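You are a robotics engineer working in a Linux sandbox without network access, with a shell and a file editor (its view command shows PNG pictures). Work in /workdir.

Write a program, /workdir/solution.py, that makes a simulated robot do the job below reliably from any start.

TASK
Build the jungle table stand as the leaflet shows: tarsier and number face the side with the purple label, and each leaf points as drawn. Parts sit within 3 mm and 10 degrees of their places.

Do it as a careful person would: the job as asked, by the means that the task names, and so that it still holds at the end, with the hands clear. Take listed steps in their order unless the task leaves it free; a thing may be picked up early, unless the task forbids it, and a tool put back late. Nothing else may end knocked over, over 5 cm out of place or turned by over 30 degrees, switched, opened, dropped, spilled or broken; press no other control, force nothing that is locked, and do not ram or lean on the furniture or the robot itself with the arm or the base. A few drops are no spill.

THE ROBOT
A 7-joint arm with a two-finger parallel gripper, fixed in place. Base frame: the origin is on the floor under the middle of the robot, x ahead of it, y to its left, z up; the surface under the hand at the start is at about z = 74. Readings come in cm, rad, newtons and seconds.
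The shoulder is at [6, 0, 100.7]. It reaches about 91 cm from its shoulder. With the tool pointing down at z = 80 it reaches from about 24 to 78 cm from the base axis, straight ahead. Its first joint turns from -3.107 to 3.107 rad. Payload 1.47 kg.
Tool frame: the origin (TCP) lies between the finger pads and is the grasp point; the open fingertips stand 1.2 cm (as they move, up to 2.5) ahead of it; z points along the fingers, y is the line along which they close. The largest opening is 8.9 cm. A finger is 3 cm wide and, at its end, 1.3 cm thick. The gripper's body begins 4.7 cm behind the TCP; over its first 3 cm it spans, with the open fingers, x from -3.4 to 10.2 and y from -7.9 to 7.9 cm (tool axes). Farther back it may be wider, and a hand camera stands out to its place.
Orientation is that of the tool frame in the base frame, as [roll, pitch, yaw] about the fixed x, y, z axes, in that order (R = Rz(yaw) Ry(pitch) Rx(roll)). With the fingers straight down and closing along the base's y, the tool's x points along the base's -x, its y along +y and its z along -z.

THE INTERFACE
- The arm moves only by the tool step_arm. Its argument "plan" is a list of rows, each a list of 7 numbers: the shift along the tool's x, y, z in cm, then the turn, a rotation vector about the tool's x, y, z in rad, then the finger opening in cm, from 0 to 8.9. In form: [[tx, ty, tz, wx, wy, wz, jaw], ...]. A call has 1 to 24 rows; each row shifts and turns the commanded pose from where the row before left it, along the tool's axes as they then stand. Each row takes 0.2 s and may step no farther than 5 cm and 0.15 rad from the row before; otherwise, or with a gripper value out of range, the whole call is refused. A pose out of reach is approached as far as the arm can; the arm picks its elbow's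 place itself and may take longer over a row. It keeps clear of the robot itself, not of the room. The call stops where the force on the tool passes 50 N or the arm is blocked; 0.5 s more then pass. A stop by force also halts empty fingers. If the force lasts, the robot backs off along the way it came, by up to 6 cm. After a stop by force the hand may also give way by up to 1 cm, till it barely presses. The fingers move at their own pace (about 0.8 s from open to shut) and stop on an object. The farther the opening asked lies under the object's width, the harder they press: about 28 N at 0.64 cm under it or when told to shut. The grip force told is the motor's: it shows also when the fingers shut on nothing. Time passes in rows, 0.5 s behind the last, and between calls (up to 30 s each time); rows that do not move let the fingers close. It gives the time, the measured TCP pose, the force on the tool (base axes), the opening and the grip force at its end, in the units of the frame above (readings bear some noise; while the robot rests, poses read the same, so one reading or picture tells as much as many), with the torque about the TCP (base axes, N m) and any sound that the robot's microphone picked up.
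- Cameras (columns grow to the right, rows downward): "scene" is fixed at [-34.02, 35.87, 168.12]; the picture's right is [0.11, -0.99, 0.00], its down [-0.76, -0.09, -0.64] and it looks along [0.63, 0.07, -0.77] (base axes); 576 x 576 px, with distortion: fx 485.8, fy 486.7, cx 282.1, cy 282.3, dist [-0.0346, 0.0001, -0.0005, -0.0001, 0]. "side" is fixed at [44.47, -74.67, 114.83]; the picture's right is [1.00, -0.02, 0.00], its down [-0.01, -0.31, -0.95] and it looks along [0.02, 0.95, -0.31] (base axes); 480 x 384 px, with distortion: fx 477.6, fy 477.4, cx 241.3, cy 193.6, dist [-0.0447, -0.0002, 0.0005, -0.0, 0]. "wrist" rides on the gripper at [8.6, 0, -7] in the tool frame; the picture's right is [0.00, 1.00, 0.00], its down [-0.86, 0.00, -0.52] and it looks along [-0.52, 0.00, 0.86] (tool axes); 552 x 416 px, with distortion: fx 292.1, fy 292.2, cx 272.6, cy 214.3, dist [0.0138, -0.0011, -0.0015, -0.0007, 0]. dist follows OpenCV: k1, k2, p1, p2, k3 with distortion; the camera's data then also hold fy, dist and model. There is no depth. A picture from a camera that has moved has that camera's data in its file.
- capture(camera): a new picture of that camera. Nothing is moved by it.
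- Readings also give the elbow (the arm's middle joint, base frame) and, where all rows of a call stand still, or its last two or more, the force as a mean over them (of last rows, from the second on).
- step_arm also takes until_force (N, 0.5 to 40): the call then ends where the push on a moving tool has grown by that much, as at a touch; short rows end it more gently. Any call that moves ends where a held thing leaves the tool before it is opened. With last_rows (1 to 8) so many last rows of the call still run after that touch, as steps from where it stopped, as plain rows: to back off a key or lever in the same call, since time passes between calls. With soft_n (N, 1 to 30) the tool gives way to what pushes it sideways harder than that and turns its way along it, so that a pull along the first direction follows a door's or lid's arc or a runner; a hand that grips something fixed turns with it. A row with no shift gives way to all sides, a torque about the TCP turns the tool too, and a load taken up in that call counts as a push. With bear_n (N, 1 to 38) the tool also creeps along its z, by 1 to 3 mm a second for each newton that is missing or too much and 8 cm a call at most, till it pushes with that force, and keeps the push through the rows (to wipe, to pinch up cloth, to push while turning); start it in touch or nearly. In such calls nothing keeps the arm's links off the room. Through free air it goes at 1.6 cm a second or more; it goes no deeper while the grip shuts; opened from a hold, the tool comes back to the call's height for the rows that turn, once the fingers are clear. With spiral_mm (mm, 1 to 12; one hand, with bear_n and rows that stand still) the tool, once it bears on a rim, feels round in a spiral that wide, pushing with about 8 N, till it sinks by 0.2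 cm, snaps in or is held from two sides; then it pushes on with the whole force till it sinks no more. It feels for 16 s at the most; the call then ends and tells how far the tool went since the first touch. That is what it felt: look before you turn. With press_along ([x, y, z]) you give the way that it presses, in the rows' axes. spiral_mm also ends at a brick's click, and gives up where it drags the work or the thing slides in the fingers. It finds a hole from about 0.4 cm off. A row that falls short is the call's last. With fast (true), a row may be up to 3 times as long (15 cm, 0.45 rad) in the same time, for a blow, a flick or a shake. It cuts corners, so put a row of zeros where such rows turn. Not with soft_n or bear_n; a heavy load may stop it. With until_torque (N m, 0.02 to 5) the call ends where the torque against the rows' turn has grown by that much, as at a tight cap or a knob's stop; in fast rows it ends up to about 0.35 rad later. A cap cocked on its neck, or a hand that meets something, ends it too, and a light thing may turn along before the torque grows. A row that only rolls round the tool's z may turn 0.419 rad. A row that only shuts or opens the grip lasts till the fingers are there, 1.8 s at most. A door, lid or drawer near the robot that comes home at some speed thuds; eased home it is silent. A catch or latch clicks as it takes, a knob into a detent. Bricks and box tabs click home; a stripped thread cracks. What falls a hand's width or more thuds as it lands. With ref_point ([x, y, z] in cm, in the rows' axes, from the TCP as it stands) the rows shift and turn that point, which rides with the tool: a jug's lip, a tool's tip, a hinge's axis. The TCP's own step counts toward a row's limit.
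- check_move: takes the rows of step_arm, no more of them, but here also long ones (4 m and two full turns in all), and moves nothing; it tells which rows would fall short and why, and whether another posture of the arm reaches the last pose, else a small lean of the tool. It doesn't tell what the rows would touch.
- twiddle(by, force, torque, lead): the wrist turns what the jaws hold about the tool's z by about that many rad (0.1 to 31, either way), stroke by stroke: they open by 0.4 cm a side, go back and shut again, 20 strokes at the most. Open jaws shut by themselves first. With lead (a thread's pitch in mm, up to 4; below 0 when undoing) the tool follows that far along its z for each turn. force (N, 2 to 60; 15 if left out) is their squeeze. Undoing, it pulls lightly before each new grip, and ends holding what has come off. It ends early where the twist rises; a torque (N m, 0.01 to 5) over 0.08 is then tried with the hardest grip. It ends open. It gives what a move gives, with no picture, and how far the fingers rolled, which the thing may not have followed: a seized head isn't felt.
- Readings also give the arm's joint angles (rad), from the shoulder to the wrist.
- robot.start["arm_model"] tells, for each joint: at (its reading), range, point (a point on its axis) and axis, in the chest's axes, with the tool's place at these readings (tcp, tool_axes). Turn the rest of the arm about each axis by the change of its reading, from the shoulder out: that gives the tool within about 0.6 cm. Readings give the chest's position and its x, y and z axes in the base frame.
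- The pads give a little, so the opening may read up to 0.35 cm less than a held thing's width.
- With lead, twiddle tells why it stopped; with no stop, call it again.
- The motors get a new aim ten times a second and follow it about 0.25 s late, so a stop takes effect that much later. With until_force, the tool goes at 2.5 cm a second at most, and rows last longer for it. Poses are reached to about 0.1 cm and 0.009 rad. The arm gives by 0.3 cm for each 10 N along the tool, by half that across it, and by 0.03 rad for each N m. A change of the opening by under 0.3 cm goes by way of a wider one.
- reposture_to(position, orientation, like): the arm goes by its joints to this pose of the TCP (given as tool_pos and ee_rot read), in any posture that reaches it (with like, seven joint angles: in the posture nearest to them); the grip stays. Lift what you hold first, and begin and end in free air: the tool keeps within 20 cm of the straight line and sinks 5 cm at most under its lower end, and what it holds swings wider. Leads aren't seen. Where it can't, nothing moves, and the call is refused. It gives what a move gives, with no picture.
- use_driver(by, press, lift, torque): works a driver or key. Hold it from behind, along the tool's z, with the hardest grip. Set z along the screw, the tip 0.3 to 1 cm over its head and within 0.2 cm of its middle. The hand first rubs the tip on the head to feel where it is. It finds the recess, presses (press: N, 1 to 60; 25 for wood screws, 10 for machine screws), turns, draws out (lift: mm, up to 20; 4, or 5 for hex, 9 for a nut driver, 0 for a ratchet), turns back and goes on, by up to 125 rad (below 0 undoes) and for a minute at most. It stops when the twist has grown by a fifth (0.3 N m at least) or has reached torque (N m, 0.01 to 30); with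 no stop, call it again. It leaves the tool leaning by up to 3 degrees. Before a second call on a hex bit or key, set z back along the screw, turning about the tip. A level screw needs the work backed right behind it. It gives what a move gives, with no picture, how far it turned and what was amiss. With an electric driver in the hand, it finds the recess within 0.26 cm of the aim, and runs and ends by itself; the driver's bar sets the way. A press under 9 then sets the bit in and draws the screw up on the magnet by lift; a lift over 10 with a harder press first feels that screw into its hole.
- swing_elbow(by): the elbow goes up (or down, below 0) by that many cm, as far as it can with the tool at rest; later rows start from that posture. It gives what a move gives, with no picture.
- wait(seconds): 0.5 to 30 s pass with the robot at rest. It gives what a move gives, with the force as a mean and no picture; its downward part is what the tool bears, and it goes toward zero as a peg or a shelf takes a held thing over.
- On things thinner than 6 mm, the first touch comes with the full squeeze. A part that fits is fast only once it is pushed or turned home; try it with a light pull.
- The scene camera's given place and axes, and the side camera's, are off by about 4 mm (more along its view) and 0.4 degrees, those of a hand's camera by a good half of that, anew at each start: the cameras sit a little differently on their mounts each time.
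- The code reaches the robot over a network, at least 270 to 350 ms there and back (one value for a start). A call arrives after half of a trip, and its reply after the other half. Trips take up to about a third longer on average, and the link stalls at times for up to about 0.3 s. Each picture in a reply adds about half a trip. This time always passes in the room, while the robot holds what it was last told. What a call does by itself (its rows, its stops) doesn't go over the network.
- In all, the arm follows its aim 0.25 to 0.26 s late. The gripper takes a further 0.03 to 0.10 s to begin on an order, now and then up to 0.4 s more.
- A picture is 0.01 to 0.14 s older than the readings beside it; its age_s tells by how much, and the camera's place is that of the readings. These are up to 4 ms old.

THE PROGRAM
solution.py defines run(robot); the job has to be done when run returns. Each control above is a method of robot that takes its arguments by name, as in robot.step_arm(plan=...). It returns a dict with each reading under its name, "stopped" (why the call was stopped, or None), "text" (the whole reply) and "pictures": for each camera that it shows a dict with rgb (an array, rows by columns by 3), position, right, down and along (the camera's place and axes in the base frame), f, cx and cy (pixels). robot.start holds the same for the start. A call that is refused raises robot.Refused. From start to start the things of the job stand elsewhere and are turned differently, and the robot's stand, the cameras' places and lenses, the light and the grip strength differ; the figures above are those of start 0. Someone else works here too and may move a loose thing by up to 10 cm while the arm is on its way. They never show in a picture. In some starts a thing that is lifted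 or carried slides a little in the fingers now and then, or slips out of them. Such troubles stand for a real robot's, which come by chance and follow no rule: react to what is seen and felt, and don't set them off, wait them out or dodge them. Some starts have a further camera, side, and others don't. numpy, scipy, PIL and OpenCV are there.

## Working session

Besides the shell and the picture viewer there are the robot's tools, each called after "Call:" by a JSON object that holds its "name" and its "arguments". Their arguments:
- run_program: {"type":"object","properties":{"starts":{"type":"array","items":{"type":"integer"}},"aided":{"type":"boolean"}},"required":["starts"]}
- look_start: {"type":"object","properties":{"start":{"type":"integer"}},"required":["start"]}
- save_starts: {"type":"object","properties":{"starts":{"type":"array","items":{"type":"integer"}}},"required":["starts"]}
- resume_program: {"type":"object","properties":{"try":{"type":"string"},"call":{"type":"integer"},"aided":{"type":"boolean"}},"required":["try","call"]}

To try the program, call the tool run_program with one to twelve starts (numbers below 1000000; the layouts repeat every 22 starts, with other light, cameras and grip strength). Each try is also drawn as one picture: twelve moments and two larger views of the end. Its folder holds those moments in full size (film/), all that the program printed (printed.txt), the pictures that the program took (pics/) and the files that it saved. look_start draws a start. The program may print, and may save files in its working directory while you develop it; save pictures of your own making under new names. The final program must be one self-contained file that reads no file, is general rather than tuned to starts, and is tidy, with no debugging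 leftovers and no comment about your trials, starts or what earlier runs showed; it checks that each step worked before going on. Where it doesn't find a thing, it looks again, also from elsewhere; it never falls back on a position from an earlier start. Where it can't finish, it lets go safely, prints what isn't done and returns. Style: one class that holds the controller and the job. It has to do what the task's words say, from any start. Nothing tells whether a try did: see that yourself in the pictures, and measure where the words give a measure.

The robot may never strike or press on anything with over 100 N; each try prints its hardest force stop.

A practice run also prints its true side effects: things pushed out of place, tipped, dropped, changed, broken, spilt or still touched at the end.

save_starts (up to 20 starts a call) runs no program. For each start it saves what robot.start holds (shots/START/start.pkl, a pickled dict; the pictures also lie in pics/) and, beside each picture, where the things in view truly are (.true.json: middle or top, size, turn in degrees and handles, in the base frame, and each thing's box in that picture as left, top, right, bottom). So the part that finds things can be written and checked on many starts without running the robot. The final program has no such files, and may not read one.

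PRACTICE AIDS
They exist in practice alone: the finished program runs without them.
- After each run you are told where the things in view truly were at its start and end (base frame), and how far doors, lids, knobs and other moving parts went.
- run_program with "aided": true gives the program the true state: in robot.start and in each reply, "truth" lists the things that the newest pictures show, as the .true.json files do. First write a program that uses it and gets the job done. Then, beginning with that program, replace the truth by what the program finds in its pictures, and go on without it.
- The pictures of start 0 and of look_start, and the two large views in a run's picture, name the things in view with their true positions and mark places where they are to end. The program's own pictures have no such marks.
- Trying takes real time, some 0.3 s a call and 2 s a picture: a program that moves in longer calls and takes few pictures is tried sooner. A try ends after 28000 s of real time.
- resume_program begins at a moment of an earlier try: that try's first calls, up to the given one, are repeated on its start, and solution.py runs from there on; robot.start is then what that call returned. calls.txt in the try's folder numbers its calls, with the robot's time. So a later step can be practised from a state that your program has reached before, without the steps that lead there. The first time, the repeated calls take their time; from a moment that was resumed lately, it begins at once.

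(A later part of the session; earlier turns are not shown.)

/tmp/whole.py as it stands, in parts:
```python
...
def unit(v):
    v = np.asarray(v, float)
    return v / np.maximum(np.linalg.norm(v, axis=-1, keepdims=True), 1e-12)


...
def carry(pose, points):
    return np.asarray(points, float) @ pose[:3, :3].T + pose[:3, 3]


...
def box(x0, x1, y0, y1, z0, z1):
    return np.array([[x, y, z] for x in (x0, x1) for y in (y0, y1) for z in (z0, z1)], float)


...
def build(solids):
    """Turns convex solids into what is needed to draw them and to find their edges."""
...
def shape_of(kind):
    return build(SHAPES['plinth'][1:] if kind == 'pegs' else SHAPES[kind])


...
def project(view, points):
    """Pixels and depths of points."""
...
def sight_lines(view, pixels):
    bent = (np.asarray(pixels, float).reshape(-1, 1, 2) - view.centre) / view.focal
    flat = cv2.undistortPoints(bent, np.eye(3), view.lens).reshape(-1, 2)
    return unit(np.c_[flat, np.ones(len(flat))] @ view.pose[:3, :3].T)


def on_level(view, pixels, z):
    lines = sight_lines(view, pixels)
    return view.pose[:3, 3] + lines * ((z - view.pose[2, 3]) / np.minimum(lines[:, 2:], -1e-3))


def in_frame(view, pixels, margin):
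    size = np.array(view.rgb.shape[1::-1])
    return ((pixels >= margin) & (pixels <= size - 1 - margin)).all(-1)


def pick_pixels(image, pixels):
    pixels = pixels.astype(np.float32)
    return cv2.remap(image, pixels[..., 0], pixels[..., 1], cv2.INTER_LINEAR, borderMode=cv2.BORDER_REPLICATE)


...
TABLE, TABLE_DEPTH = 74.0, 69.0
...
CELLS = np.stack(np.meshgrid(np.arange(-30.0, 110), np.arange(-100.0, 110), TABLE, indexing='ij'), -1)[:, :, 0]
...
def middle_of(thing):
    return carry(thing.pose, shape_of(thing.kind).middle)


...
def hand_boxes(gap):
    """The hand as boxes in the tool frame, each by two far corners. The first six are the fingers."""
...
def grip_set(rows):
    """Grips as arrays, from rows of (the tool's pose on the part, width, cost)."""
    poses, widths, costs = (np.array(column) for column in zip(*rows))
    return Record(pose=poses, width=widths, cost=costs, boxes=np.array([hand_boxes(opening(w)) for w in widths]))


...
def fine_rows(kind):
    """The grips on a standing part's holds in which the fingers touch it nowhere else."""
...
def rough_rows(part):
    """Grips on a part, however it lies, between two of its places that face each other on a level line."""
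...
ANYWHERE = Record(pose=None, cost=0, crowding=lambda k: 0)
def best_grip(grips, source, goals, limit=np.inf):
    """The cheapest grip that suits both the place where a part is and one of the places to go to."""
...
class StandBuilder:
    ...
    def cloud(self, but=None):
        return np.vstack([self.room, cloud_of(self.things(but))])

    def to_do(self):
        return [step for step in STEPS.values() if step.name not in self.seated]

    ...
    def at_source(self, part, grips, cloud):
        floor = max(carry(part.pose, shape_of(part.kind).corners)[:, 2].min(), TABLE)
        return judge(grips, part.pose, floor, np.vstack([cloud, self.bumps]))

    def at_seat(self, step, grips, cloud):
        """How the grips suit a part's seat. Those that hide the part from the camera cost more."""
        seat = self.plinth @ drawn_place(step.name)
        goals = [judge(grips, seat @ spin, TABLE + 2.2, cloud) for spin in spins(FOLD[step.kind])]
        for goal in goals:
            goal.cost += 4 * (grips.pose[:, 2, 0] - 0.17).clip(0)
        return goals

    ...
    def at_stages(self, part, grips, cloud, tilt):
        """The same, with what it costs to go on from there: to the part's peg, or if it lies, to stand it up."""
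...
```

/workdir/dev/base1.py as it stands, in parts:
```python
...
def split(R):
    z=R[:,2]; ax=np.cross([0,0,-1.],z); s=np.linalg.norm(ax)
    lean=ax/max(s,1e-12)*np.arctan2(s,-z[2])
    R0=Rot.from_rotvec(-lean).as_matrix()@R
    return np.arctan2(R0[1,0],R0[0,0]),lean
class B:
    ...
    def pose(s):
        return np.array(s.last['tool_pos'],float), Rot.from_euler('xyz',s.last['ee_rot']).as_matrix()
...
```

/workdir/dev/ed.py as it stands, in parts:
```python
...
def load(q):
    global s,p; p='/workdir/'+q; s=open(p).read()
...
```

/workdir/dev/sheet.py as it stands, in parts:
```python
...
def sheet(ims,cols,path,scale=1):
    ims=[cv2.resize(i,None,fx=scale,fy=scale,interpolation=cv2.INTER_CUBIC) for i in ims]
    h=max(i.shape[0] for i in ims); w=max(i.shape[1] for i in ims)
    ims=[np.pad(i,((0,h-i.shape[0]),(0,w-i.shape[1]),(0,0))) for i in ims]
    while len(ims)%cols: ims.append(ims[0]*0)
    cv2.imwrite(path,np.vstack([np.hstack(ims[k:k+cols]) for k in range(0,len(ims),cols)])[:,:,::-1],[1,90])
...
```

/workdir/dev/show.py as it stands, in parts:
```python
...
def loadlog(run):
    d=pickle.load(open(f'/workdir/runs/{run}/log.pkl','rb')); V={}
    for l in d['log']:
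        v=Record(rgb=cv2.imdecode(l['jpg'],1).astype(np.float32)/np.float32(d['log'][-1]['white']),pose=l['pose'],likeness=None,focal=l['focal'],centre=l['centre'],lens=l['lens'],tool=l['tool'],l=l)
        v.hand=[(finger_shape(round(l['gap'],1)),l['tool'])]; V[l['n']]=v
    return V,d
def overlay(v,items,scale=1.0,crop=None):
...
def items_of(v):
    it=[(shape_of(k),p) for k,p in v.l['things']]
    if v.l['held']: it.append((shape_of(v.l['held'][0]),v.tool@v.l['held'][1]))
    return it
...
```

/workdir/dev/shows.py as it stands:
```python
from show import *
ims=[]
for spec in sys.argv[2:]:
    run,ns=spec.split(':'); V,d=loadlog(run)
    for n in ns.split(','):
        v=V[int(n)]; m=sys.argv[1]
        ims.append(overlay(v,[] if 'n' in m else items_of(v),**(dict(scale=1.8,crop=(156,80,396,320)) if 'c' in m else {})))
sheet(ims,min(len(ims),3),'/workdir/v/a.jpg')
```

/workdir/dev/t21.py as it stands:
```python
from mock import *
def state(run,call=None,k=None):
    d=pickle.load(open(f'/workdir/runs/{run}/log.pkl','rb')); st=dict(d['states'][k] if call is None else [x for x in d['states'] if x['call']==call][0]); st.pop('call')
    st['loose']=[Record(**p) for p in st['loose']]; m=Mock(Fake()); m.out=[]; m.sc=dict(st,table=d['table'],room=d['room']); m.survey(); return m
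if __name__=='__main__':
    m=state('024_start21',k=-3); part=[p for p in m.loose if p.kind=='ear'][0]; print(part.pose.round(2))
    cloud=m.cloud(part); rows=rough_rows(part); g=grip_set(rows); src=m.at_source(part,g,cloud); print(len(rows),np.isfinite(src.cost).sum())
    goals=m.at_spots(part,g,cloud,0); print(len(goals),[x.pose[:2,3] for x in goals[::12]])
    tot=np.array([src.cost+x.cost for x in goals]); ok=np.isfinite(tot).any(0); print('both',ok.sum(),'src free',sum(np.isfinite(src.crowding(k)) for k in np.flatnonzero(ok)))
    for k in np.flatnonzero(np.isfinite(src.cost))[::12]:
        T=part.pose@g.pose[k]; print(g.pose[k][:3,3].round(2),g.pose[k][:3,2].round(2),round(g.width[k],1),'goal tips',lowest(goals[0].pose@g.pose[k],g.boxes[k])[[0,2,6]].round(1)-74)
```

View /workdir/v/a.jpg

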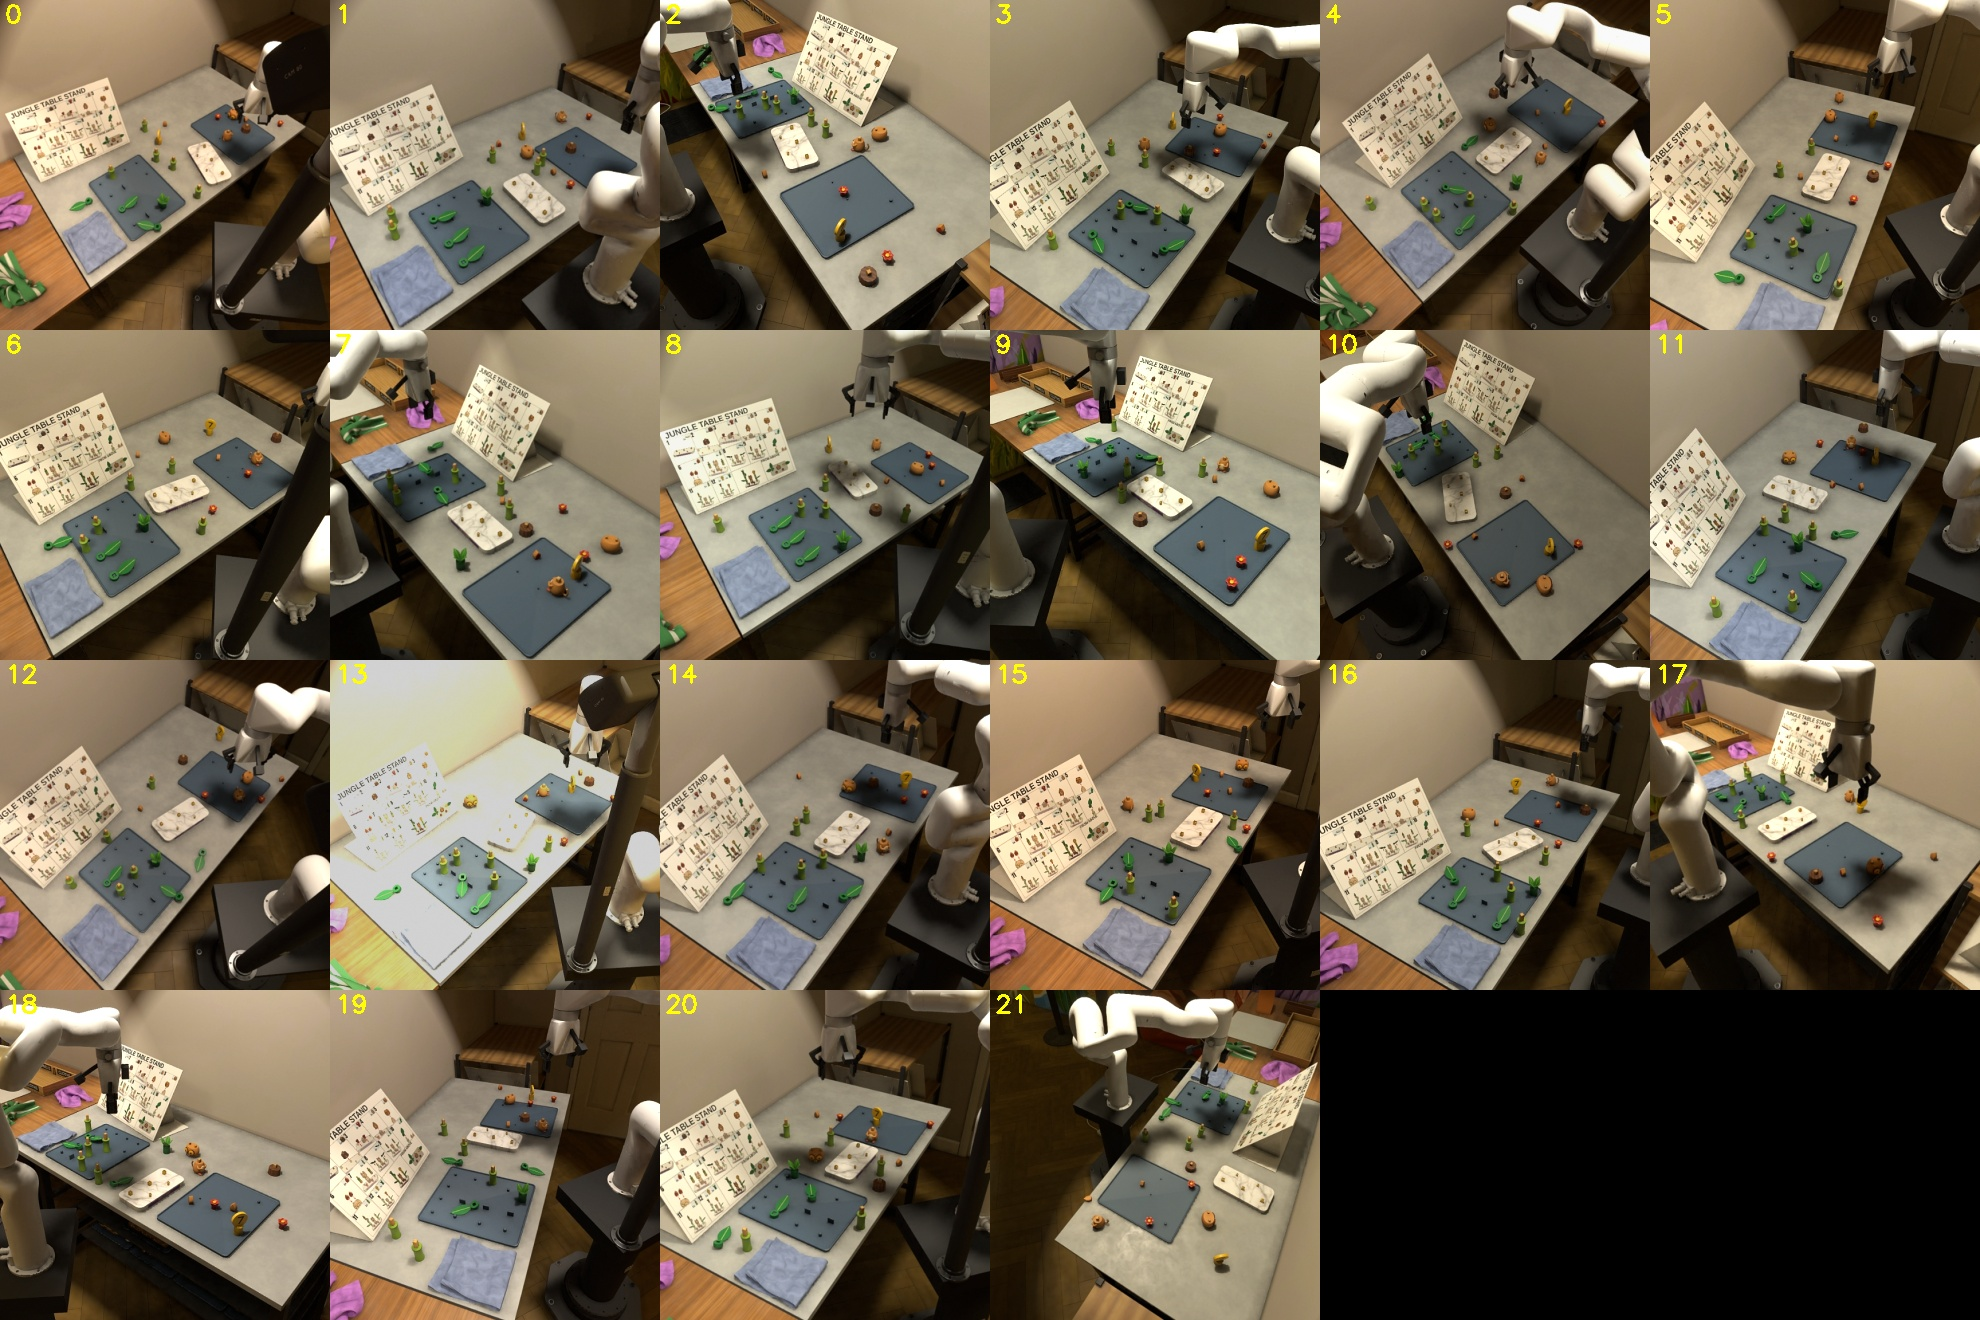

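```bash
cd /workdir/dev; cat > t25.py <<'P'
from show import *
np.set_printoptions(precision=1,suppress=True)
V,d=loadlog('026_start116')
def tri(obs):
    A=np.zeros((3,3)); b=np.zeros(3)
    for n,p in obs:
        l=sight_lines(V[n],[p])[0]; M=np.eye(3)-np.outer(l,l); A+=M; b+=M@V[n].pose[:3,3]
    return np.linalg.solve(A,b)
post=tri([(25,(70,53)),(26,(1090-552,148)),(28,(50,477-416)),(29,(1078-552,678-416))])
e=on_level(V[25],[(0,196),(551,39)],74); print('post',post,'edge',e, 'dist',np.cross(unit(e[1]-e[0]),post-e[0])[2])
print('wood corner',tri([(26,(1020-552,120)),(25,(0,140))]))
t=d['table']; im=np.uint8(t.top*100+t.bare*100); im=cv2.cvtColor(im,cv2.COLOR_GRAY2BGR)
for p in d['room'][:,:2]-CELLS[0,0,:2]:
    if 0<=p[0]<140 and 0<=p[1]<210: im[int(p[0]),int(p[1])]=(0,0,255)
p=post[:2]-CELLS[0,0,:2]; im[int(p[0]),int(p[1])]=(0,255,0)
ims=[cv2.resize(im[::-1,::-1],None,fx=2,fy=2,interpolation=0)]
for s in (110,111,113,114,117,118,119,120,121,122,123):
    d=pickle.load(open(f'/workdir/runs/026_start{s}/log.pkl','rb')); t=d['table']; im=cv2.cvtColor(np.uint8(t.top*100+t.bare*100),cv2.COLOR_GRAY2BGR)
    for p in d['room'][:,:2]-CELLS[0,0,:2]:
        if 0<=p[0]<140 and 0<=p[1]<210: im[int(p[0]),int(p[1])]=(0,0,255)
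    ims.append(cv2.resize(im[::-1,::-1],None,fx=2,fy=2,interpolation=0))
cv2.imwrite('/workdir/v/a.jpg',np.vstack([np.hstack(ims[i:i+4]) for i in range(0,12,4)]))
P
OMP_NUM_THREADS=1 python3 t25.py
```

```text
post [86.3 -8.3 87.1] edge [[106.8  16.7  74. ]
 [ 70.6 -19.   74. ]] dist 3.431688392811637
wood corner [85.9 -4.7 88.4]
```

View /workdir/v/a.jpg

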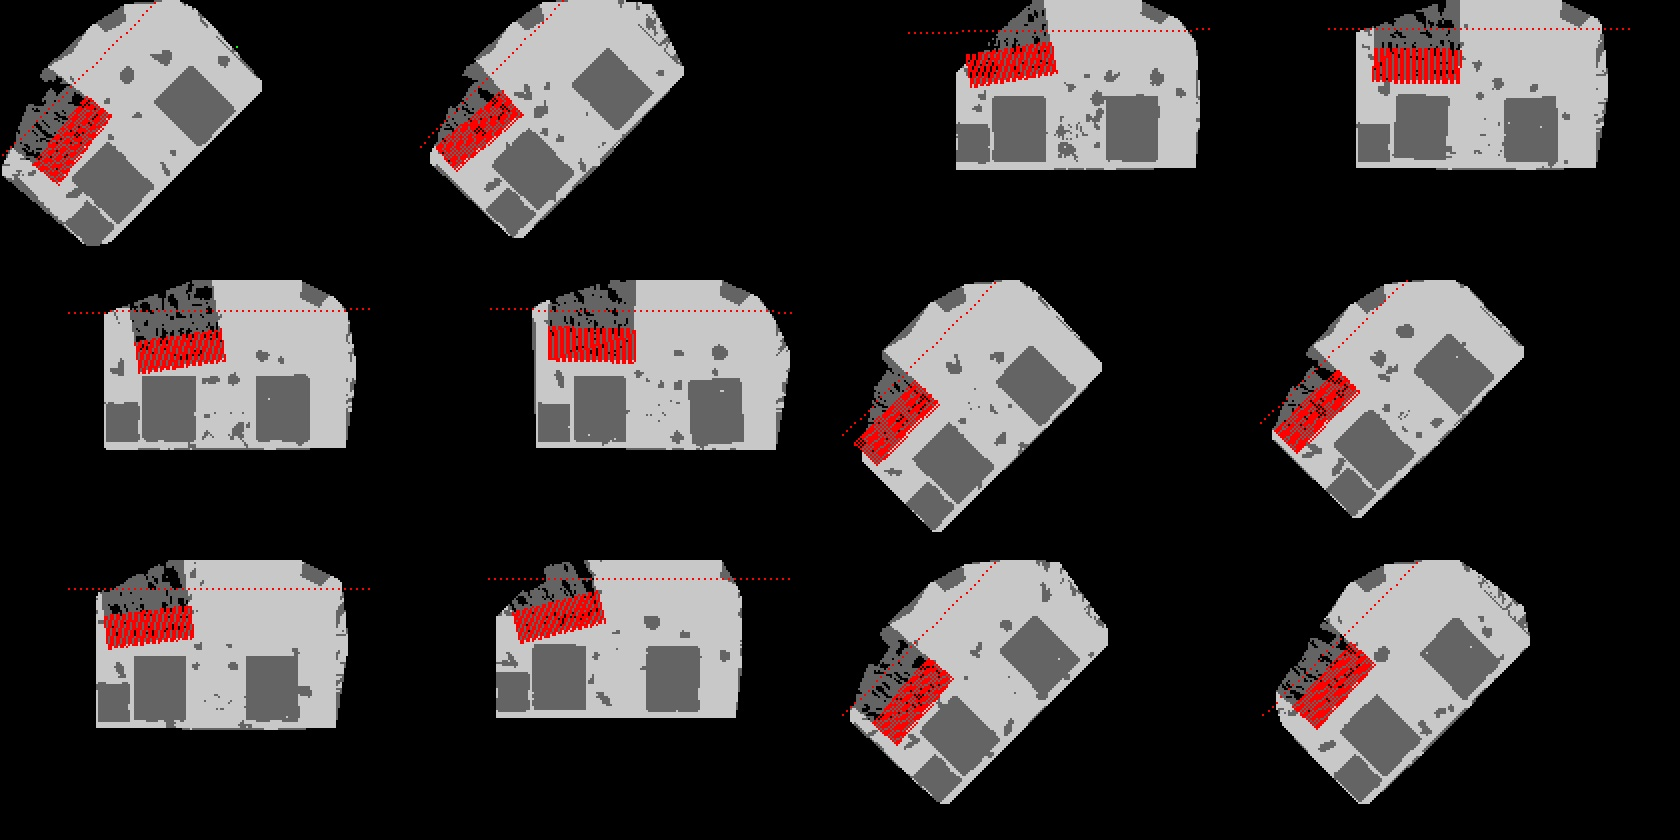

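```bash
cd /workdir/dev; OMP_NUM_THREADS=1 python3 shows.py c 026_start111:106,39 026_start114:78,84 026_start119:89,92 026_start121:93 026_start123:77 026_start113:111 026_start117:87 026_start119:87,88
```

```text
(no output)
```

View /workdir/v/a.jpg

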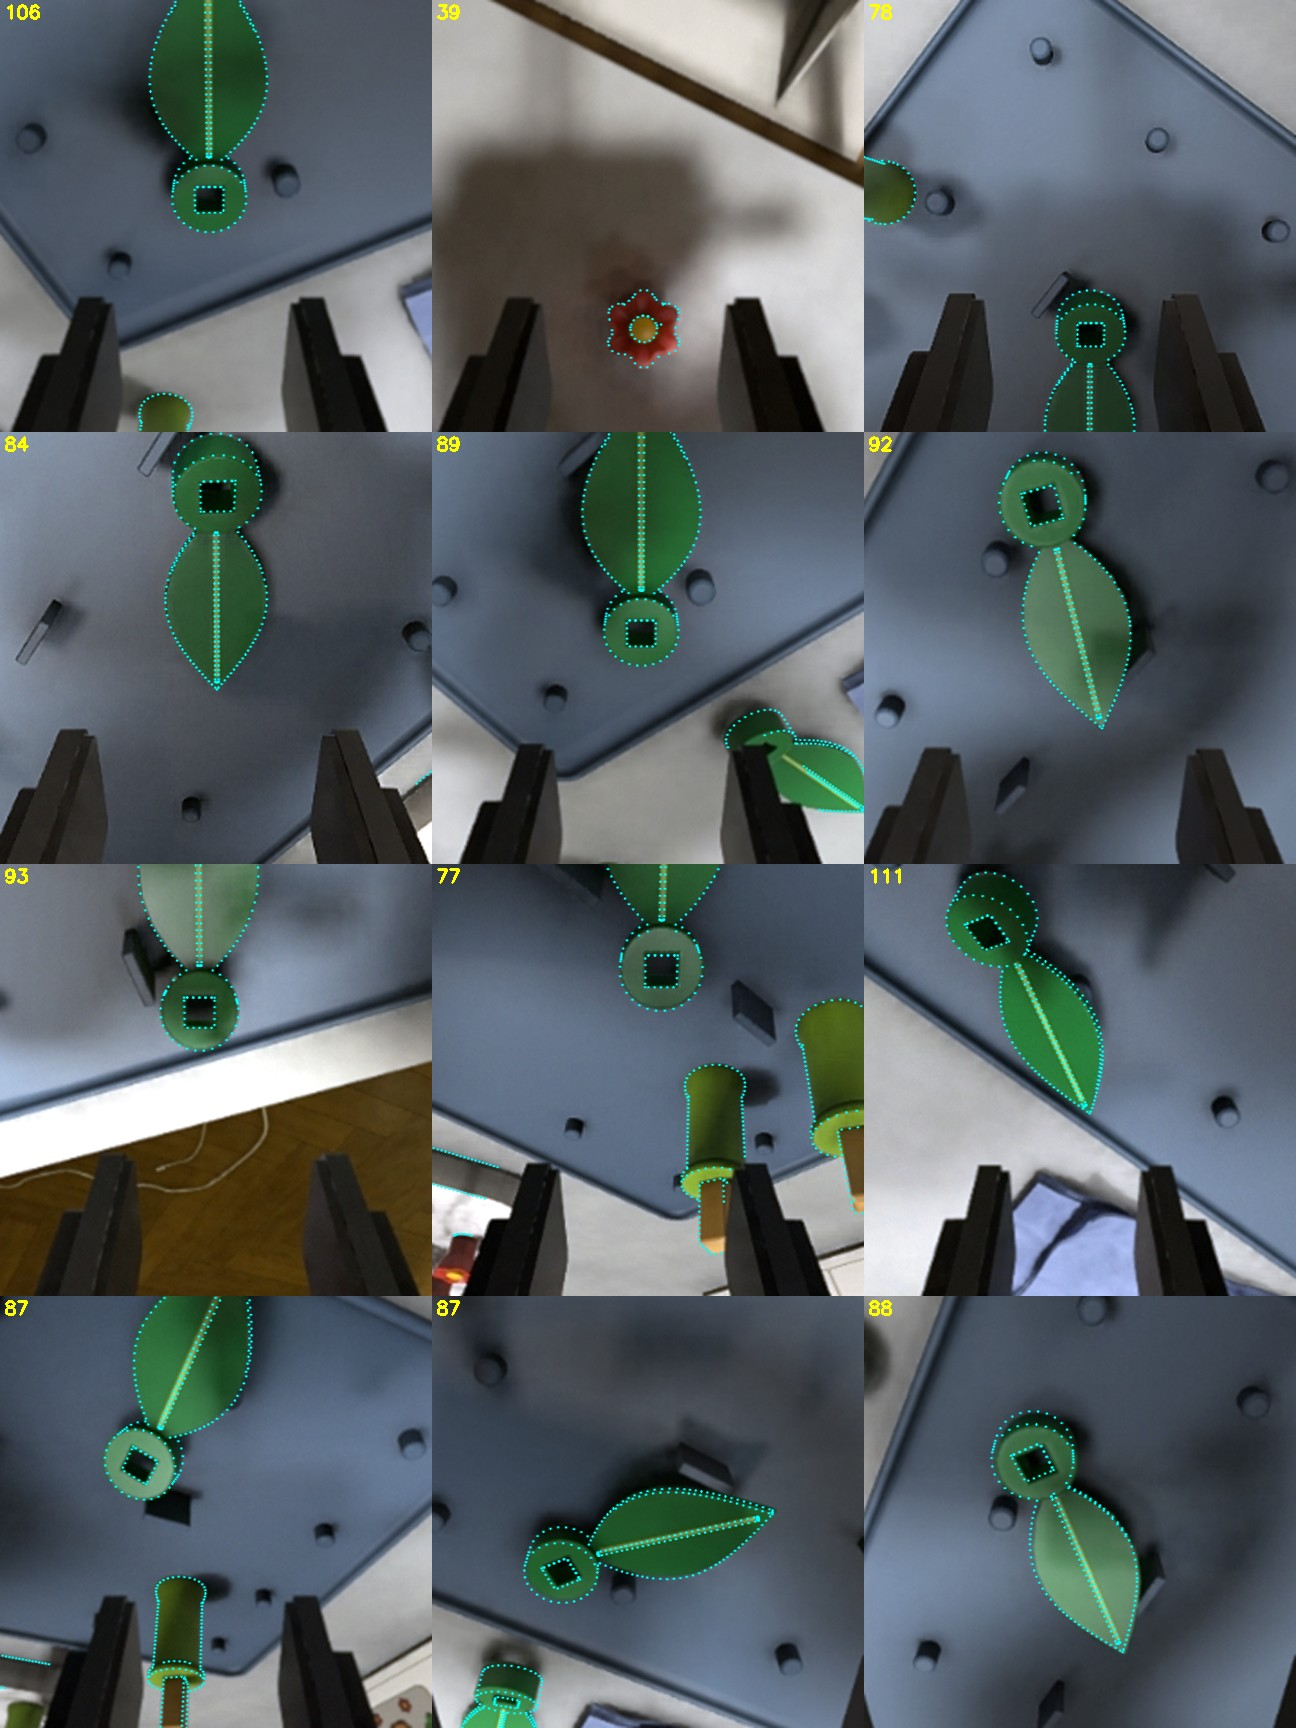

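```bash
cd /workdir; grep -A8 "did not close on the flower" runs/026_start111/trace.txt | cut -c1-140; cd dev; cat > t26.py <<'P'
from t21 import *
from show import loadlog,overlay,items_of
ims=[]
for run,n in (('026_start113',111),('026_start117',87)):
    V,d=loadlog(run); v=V[n]; k=[i for i,s in enumerate(d['states']) if s['seated']==v.l['seated']][0]
    m=state(run,k=k); m.loose=[Record(kind=a,pose=b,score=.9) for a,b in v.l['things'][1+len(m.seated):]]
    part=min([p for p in m.loose if p.kind=='leaf'],key=lambda p:np.linalg.norm((middle_of(p)-v.tool[:3,3])[:2])); cloud=m.cloud(part)
    for name,rows in (('fine',fine_rows('leaf')),('rough',rough_rows(part))):
        g=grip_set(rows); src=m.at_source(part,g,cloud); b=best_grip(g,src,[ANYWHERE])
        st=best_grip(g,src,m.at_stages(part,g,cloud,0)); se=best_grip(g,src,m.at_seat(m.to_do()[0],g,cloud))
        print(run,name,len(rows),np.isfinite(src.cost).sum(),[x and (round(x.cost,2),round(x.width,2),x.pose[:3,3],x.pose[:3,1]) for x in (b,st,se)])
    T=part.pose@st.pose; ims.append(overlay(v,[(shape_of('leaf'),part.pose),(build([('fur',box(*c.T.ravel())) for c in hand_boxes(round(st.width,1))[[0,3]]]),T)],scale=1.5))
sheet(ims,2,'/workdir/v/a.jpg')
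P
OMP_NUM_THREADS=1 python3 t26.py
```

```text
[290s p39] !! right flower the fingers did not close on the flower as they should
[292s p39] ===== right flower call 129
[315s p43] measured flower 0.82 [ 56.08 -56.78  73.99] yaw -3 tilt 0 loose 15
[315s p43] measured flower 0.82 [ 56.08 -56.78  73.99] yaw -3 tilt 0 loose 15
[315s p43] grip w2.8 cost 1.53 [-0.14  0.24  3.65] pitch 10 q [-0.86  0.76  0.06  1.35 -0.08  0.68 -0.97]
[329s p44] gap 2.77 28.3
[337s p45] held [-0.01 -0.02  0.01] [-0.7 -0.5  0.1] m0.68 | [ 0.02 -0.07  0.08] [-0.9 -0.8  0.3] m0.69 gap 2.77
[337s p45] stand [-0.04  0.01  0.03] [ 0.  -0.   0.1] m0.41
[342s p45] press left 1.06 [ 0.06 -0.01] [-0.6 -0.3  2.2]
026_start113 fine 500 4 [(np.float64(4.06), np.float64(2.7), array([-1.2,  0.4,  2.6]), array([0.3, 0.9, 0. ])), None, (np.float64(5.49), np.float64(2.7), array([-1.2,  0.4,  2.6]), array([0.3, 0.9, 0. ]))]
026_start113 rough 350 217 [(np.float64(3.0), np.float64(2.91), array([-0.4,  0.6,  1.9]), array([-0. ,  0.9, -0.4])), (np.float64(6.03), np.float64(1.94), array([5.1, 1.3, 4.2]), array([ 0.5,  0.8, -0.2])), (np.float64(5.24), np.float64(2.82), array([-0.6,  0.9,  2.9]), array([-0.5, -0.8,  0.2]))]
026_start117 fine 500 10 [(np.float64(3.67), np.float64(2.7), array([-1.2, -0.4,  2.6]), array([ 0.3, -0.9,  0. ])), (np.float64(6.24), np.float64(2.7), array([-1. , -0.4,  2.9]), array([ 0.3, -0.9,  0. ])), (np.float64(4.78), np.float64(2.7), array([-1. , -0.4,  2.9]), array([ 0.3, -0.9,  0. ]))]
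026_start117 rough 324 224 [(np.float64(2.98), np.float64(2.92), array([-0.6, -0.4,  1.9]), array([-0.2, -0.9, -0.4])), (np.float64(6.02), np.float64(2.16), array([ 2.7, -2.1,  3.7]), array([ 0.5, -0.9, -0.2])), (np.float64(4.98), np.float64(2.86), array([-0.6, -0.8,  2.8]), array([ 0.5, -0.9, -0.2]))]
```

View /workdir/v/a.jpg

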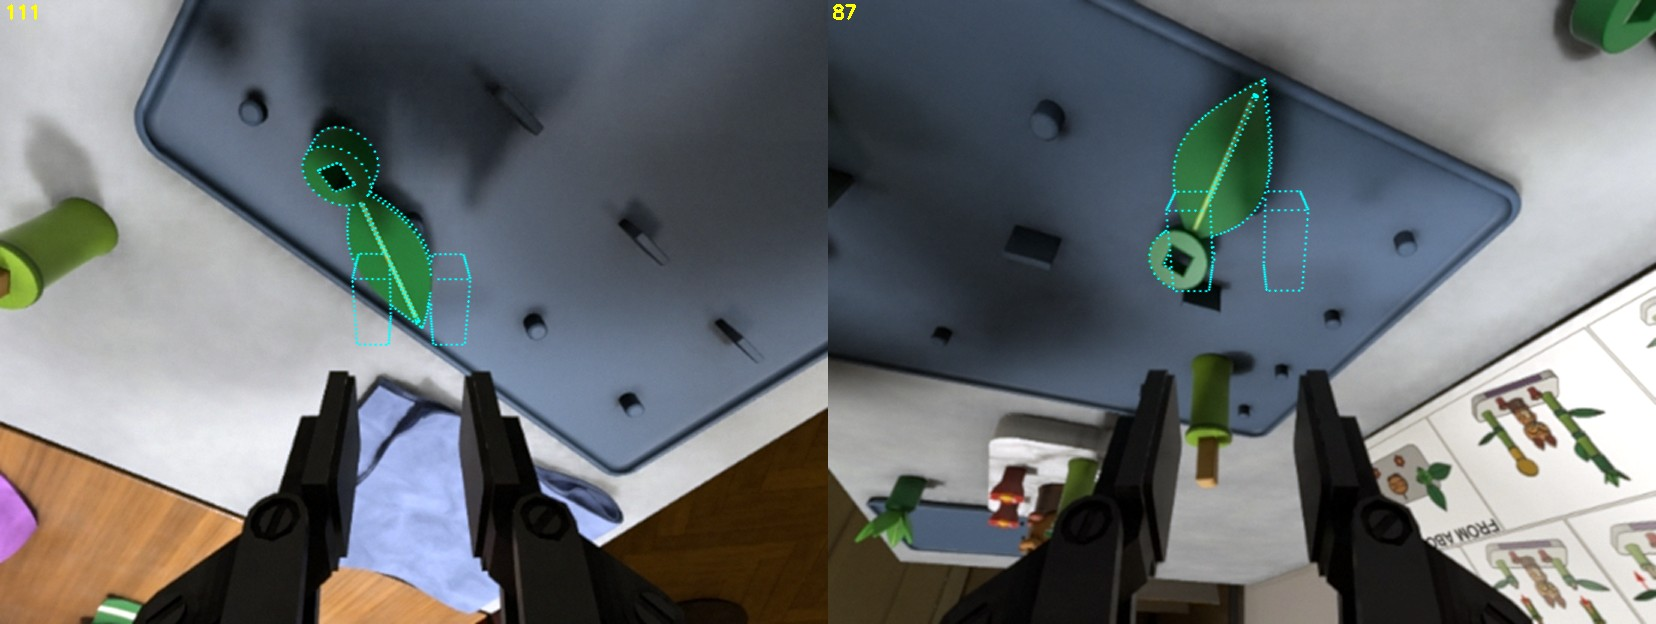

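```bash
cd /workdir/dev; cat > t27.py <<'P'
from show import *
def find_clutter(centre, views, things):
    steps = np.arange(-7, 7.1, 0.2)
    points = np.array([[x, y, 0] for x, y in product(steps, steps)]) + [*centre[:2], TABLE + 1.4]
    marked, clean = np.zeros((2, len(points)), int)
    for view in views:
        grey = np.log(cv2.GaussianBlur(view.rgb.mean(2), (0, 0), 0.8) + 12)
        sharp = np.hypot(*np.gradient(grey - cv2.GaussianBlur(grey, (0, 0), 2.5))) > TH
        covered = np.zeros(grey.shape, np.uint8)
        for shape, pose in [*things, *view.hand]:
            for piece in shape.pieces:
                pixels, depth = project(view, carry(pose, piece.corners))
                if depth.max() > 2:
                    hull = cv2.convexHull(np.int32(pixels.round()))
                    cv2.polylines(cv2.fillConvexPoly(covered, hull, 1), [hull], True, 1, 7)
        pixels, depth = project(view, points)
        gaps = cv2.distanceTransform(np.uint8(~sharp | (covered > 0)), cv2.DIST_L2, 3)
        near = pick_pixels(gaps, pixels[None])[0] * depth / view.focal[0] < 0.2
        shown = in_frame(view, pixels, 2) & (pick_pixels(covered, pixels[None])[0] == 0)
        marked += near & shown
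        clean += ~near & shown
    return points[(marked > 0) & (clean == 0)]
TH=float(sys.argv[1])
ims=[]
for spec in sys.argv[2:]:
    run,ns=spec.split(':'); V,d=loadlog('026_start'+run)
    for n in ns.split(','):
        n=int(n); v=V[n]; part=min([Record(kind=k,pose=p) for k,p in v.l['things']],key=lambda p:np.linalg.norm((middle_of(p)-v.tool[:3,3])[:2])-3*(p.kind=='leaf'))
        t=time.process_time(); pts=find_clutter(middle_of(part),[V[n-2],V[n-1]],items_of(v)); print(len(pts),round(time.process_time()-t,2),end='; ')
        c=project(v,middle_of(part))[0].astype(int); x0,y0=np.clip(c-120,0,[552-240,416-240])
        im=overlay(v,[],scale=1.8,crop=(x0,y0,x0+240,y0+240))
        for u in (project(v,pts)[0]-[x0,y0]+.5)*1.8: cv2.circle(im,(int(u[0]),int(u[1])),1,(255,255,0),-1)
        ims.append(im)
sheet(ims,4,'/workdir/v/a.jpg')
P
OMP_NUM_THREADS=1 python3 t27.py 0.02 111:106,39 114:78,81,84 119:89,92 121:93 123:77 113:111,59 117:87
```

```text
313 0.06; 59 0.07; 240 0.07; 248 0.07; 268 0.08; 498 0.08; 410 0.07; 843 0.08; 603 0.09; 618 0.08; 32 0.07; 866 0.08; 
```

View /workdir/v/a.jpg

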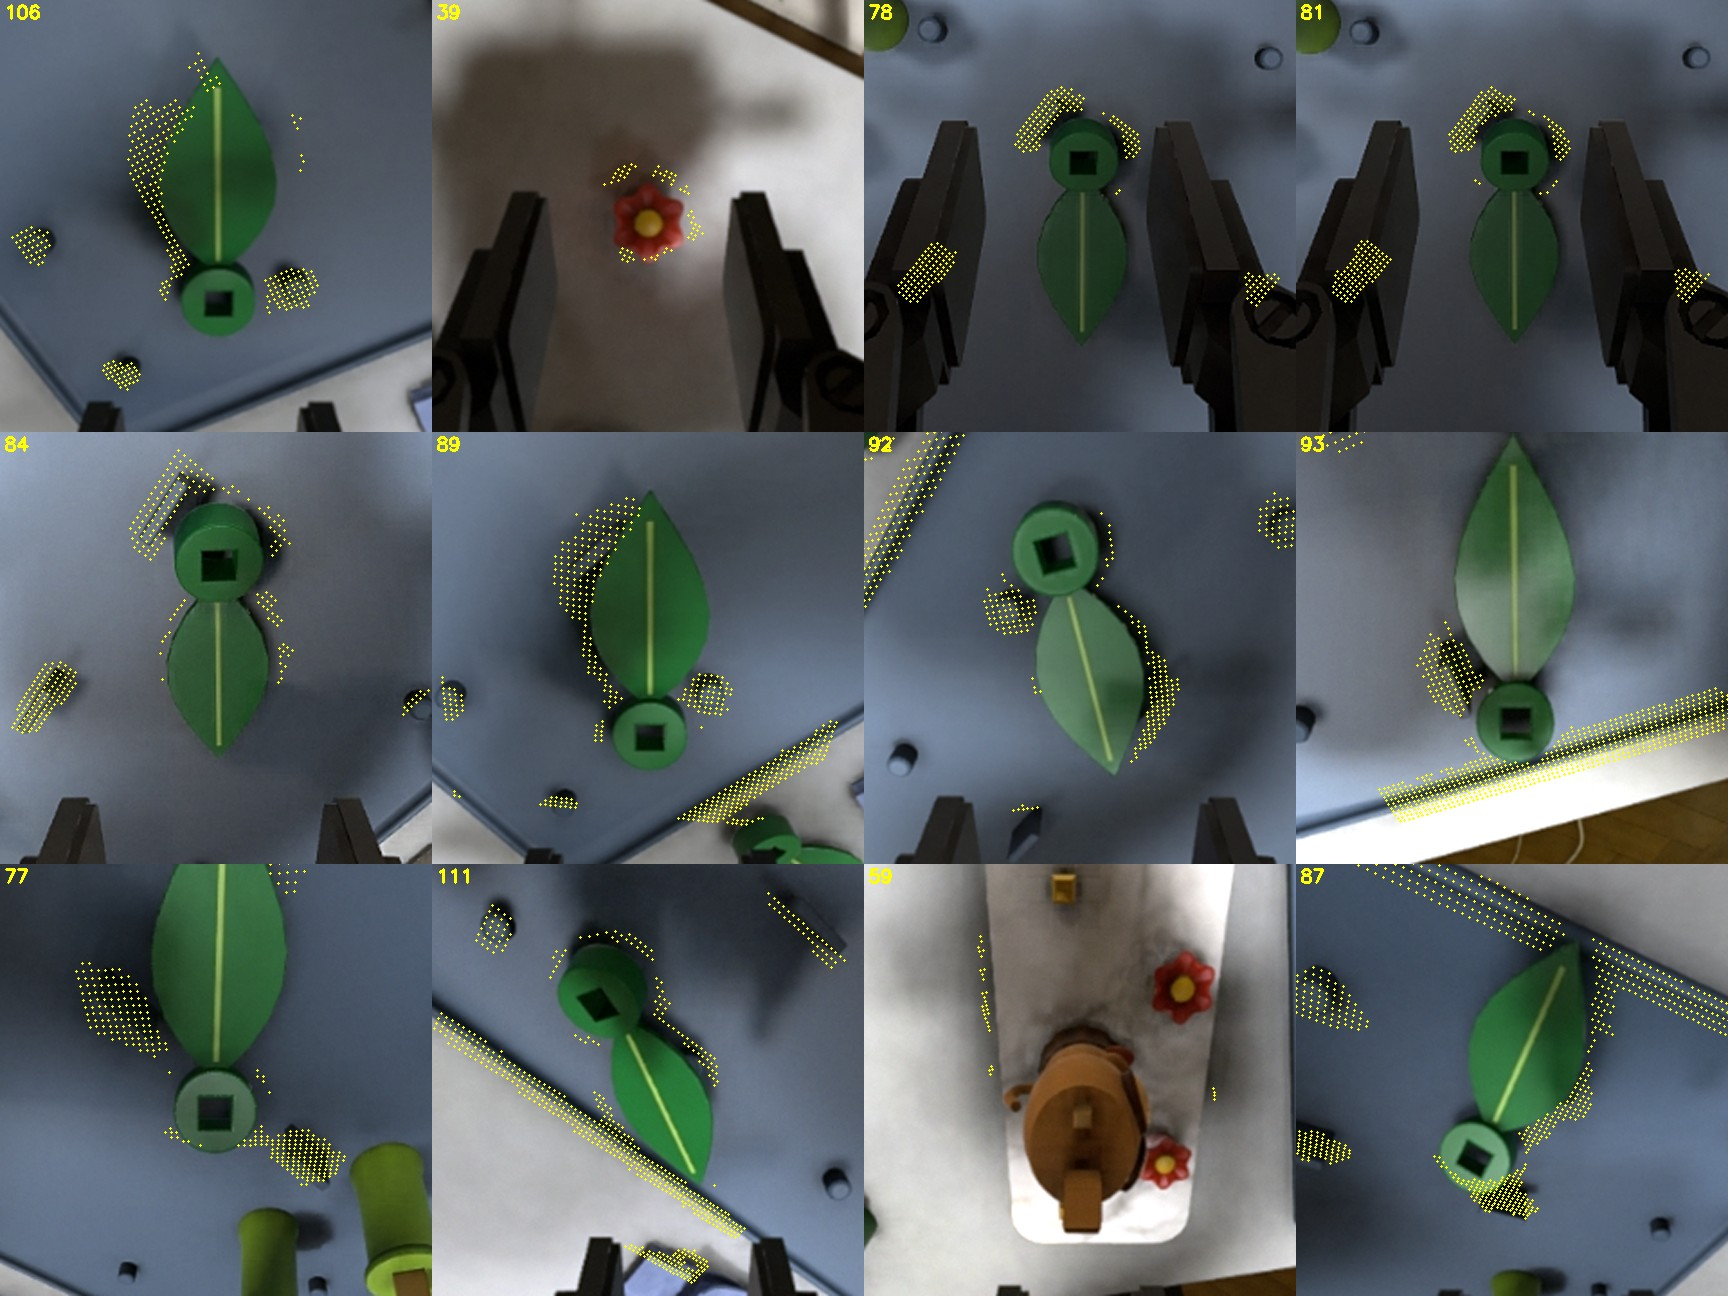

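```bash
cd /workdir/dev; python3 - <<'P'
s=open('t27.py').read()
s=s.replace("    return points[(marked > 0) & (clean == 0)]","    solid = cv2.erode(np.uint8((marked > 0) & (clean == 0)).reshape(len(steps), -1), np.ones((3, 3), np.uint8))\n    return points[solid.ravel() > 0]")
s=s.replace("(0, 0), 2.5)","(0, 0), 1.8)")
open('t27.py','w').write(s)
P
OMP_NUM_THREADS=1 python3 t27.py 0.016 111:106,39 114:78,81,84 119:89,92 121:93 123:77 113:111,59 117:87; python3 -c "
import cv2; im=cv2.imread('/workdir/v/a.jpg'); cv2.imwrite('/workdir/v/a.jpg',cv2.resize(im,None,fx=.75,fy=.75,interpolation=cv2.INTER_AREA))"
```

```text
71 0.07; 0 0.07; 104 0.06; 106 0.05; 105 0.07; 214 0.08; 139 0.06; 557 0.07; 304 0.09; 255 0.08; 0 0.09; 369 0.1; 
```

View /workdir/v/a.jpg

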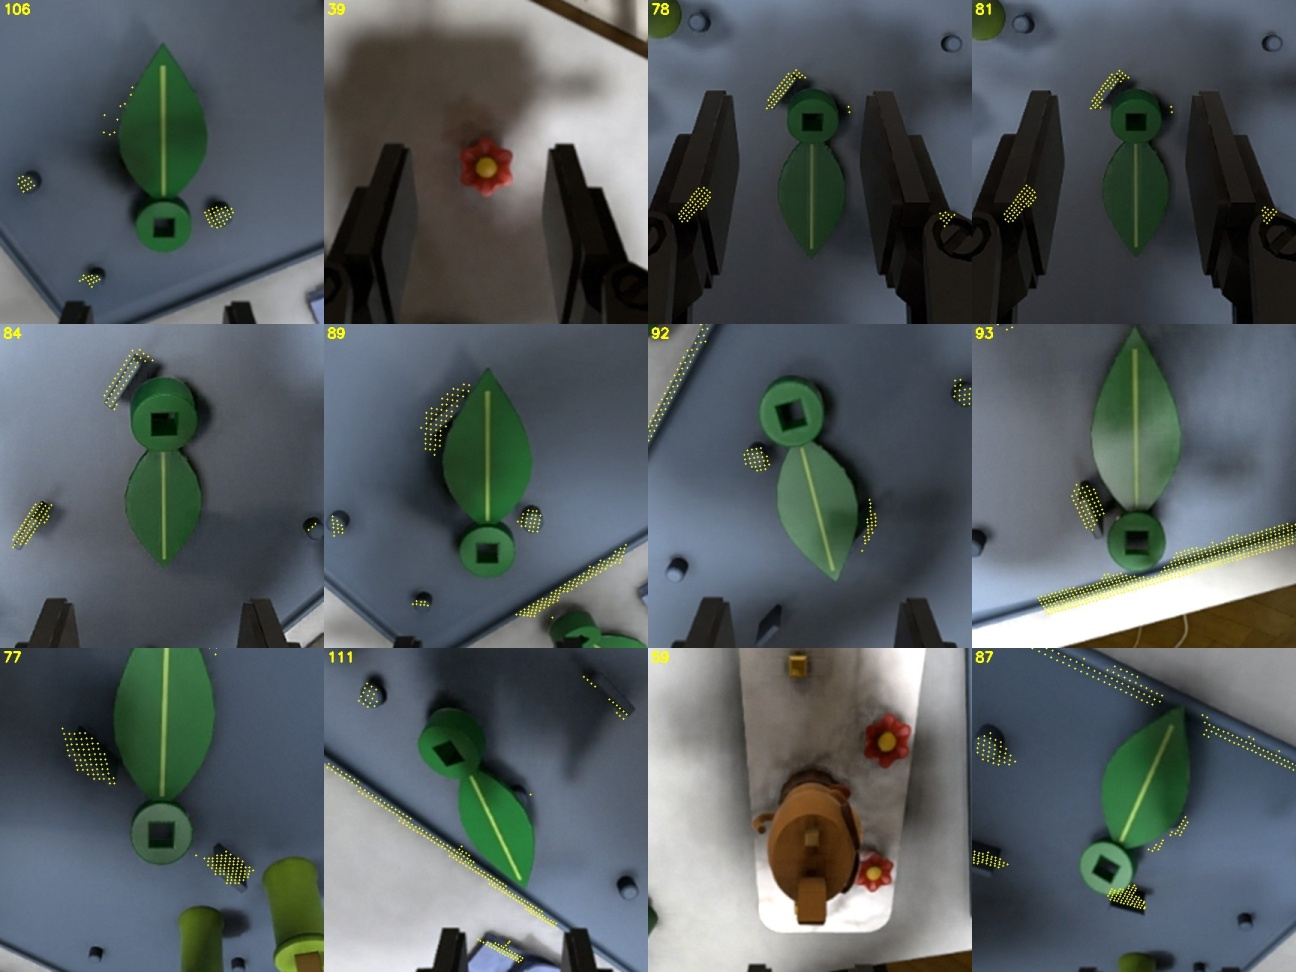

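```bash
cd /workdir; for s in 121 119; do sed -n '/===== left ear/,/===== low left/p' runs/026_start$s/trace.txt | grep -v "=====\|front\|gap 1.3. 2" | cut -c1-150; done; grep -h "STOP" -A1 runs/026_start1{11,14,19,21,23}/trace.txt | grep -B1 bump | grep STOP | cut -c80-; echo; for s in 110 111 113 114 117 118 119 120 121 122 123; do grep -h "press left" runs/026_start$s/trace.txt | awk '$5>0.25{printf "%s:%s ", $2,$5}'; echo " $s"; done
```

```text
[380s p51] measured ear 0.92 [54.61 -1.64 74.01] yaw -105 tilt 0 loose 12
[380s p51] grip w1.25 cost 1.30 [0.  0.  3.3] pitch 0 q [-0.04  0.25  0.01  2.09 -0.01  0.8   0.01]
[394s p52] gap 1.27 27.3
[402s p53] held [-0.03  0.    0.  ] [ 0.  -0.2  0.1] m0.77 | [-0.01  0.    0.03] [ 0.2 -0.2  0.1] m0.71 gap 1.27
[402s p53] stand [ 0.02  0.01 -0.  ] [ 0.3 -0.3  0. ] m0.56 m0.57
[402s p53]   seat [-0.08 -0.06  0.01] [ 0.   0.  -0.1]
[406s p53] press left 0.05 [0.06 0.05] [-0.8 -0.9  0. ]
[409s p54] check [ 0.   -0.02  0.13] [0.6 0.2 0.1] m0.61 True True
[420s p56] measured ear 0.96 [44.78 -5.23 74.56] yaw -33 tilt 1 loose 11
[420s p56] grip w1.25 cost 1.53 [0.55 0.   3.3 ] pitch 0 q [ 0.02 -0.05 -0.13  2.46 -0.01  0.73 -1.01]
[433s p57] gap 1.25 28.0
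[439s p58] held [0.07 0.   0.  ] [-0.  -0.3 -0. ] m0.43 | [ 0.19 -0.02  0.04] [ 1.6 -2.1 -6.2] m0.70 gap 1.25
[439s p58] stand [0.01 0.02 0.03] [ 0.2 -0.3 -0. ] m0.57 m0.61
[439s p58]   seat [-0.09 -0.06  0.01] [0. 0. 0.]
[445s p58] press left 0.97 [0.1 0. ] [ 0.1 -0.6  1.4]
[447s p59] held [-0.03 -0.   -0.  ] [0.  0.3 0.1] m0.58 | [-0.06 -0.   -0.02] [0.4 0.7 0.4] m0.58 gap 1.25
[447s p59] stand [0.02 0.01 0.03] [ 0.2 -0.3  0. ] m0.57 m0.66
[447s p59]   seat [-0.09 -0.06  0.01] [ 0.  0. -0.]
[451s p59] press left 0.13 [0.03 0.07] [1.2 1.  1.5]
[454s p60] check [ 0.01 -0.01  0.24] [ 0.8 -0.1  4. ] m0.80 True True
[494s p63] measured ear 0.93 [64.19 41.77 74.03] yaw 92 tilt 1 loose 12
[494s p63] grip w1.25 cost 2.37 [-0.36  0.    3.51] pitch 10 q [ 0.27  1.09  0.89  0.88 -0.77  1.43 -2.32]
[510s p64] gap 1.29 27.9
[520s p65] held [0.08 0.01 0.  ] [-0.  -0.1 -0.1] m0.40 | [0.15 0.06 0.08] [ 2.5 -2.7 -4.2] m0.69 gap 1.29
[520s p65] stand [-0.    0.02  0.04] [ 0.3 -0.2  0.1] m0.53 m0.52
[520s p65]   seat [-0.06 -0.07  0.03] [0. 0. 0.]
[526s p65] press left 0.08 [0.09 0.04] [-0.6  0.8  0.7]
[529s p66] check [ 0.01 -0.06  0.23] [ 1.2 -0.4  2.6] m0.68 True True
[540s p68] measured ear 0.89 [55.93 10.16 74.53] yaw 124 tilt 1 loose 11
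[540s p68] grip w1.25 cost 1.74 [ 0.55 -0.    3.3 ] pitch 0 q [ 0.3   0.27 -0.07  2.04  0.03  0.83 -1.56]
[557s p69] gap 1.29 27.9
[568s p70] held [ 0.01 -0.    0.  ] [ 0.   0.2 -0.1] m0.62 | [-0.08 -0.    0.11] [ 0.4  0.7 -0.4] m0.69 gap 1.29
[568s p70] stand [-0.02 -0.05  0.03] [0.2 0.1 0. ] m0.52 m0.58
[568s p70]   seat [ 0.03 -0.    0.02] [0.  0.  0.8]
[572s p70] press left 0.03 [0.02 0.02] [ 0.7 -0.3  0.7]
[575s p71] check [-0.03 -0.01  0.15] [ 0.2 -0.6  0.1] m0.47 True True
 was ask [-1.1  0.3  1.2] [52.74, 27.17, 78.05]
was ask [-0.7 -0.2  1.3] [49.84, 24.82, 78.6]
was ask [-1.5  0.  -0.6] [49.89, 24.93, 78.58]
was ask [ 0.2 -1.   1.6] [24.44, 63.49, 78.07]
was ask [0.6 0.9 1.1] [24.73, 58.8, 78.64]
as aske [-0.7  0.   1.3] [37.32, 40.68, 79.11]
was ask [0.5 0.5 0.2] [20.89, 51.49, 78.53]

p53]:0.94 p54]:0.88 p55]:0.97 p56]:0.98  110
p28]:1.21 p34]:1.07 p45]:1.06 p75]:1.22 p101]:1.23  111
p33]:1.13 p39]:1.18 p40]:1.11 p100]:1.19 p101]:1.22  113
p63]:1.18 p134]:2.65  114
p43]:0.35 p62]:0.83 p63]:0.99 p69]:1.19 p75]:1.25 p76]:1.17 p82]:2.43 p91]:2.50  117
p32]:0.54 p77]:2.38  118
 119
p28]:1.16 p34]:1.20 p35]:1.18 p36]:1.17 p42]:0.30 p47]:1.25 p58]:0.96 p64]:0.97 p70]:1.22 p76]:1.21 p77]:1.30 p108]:0.31  120
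p58]:0.97  121
p33]:1.09 p39]:1.08 p50]:0.32  122
p28]:0.34 p72]:1.21  123
```

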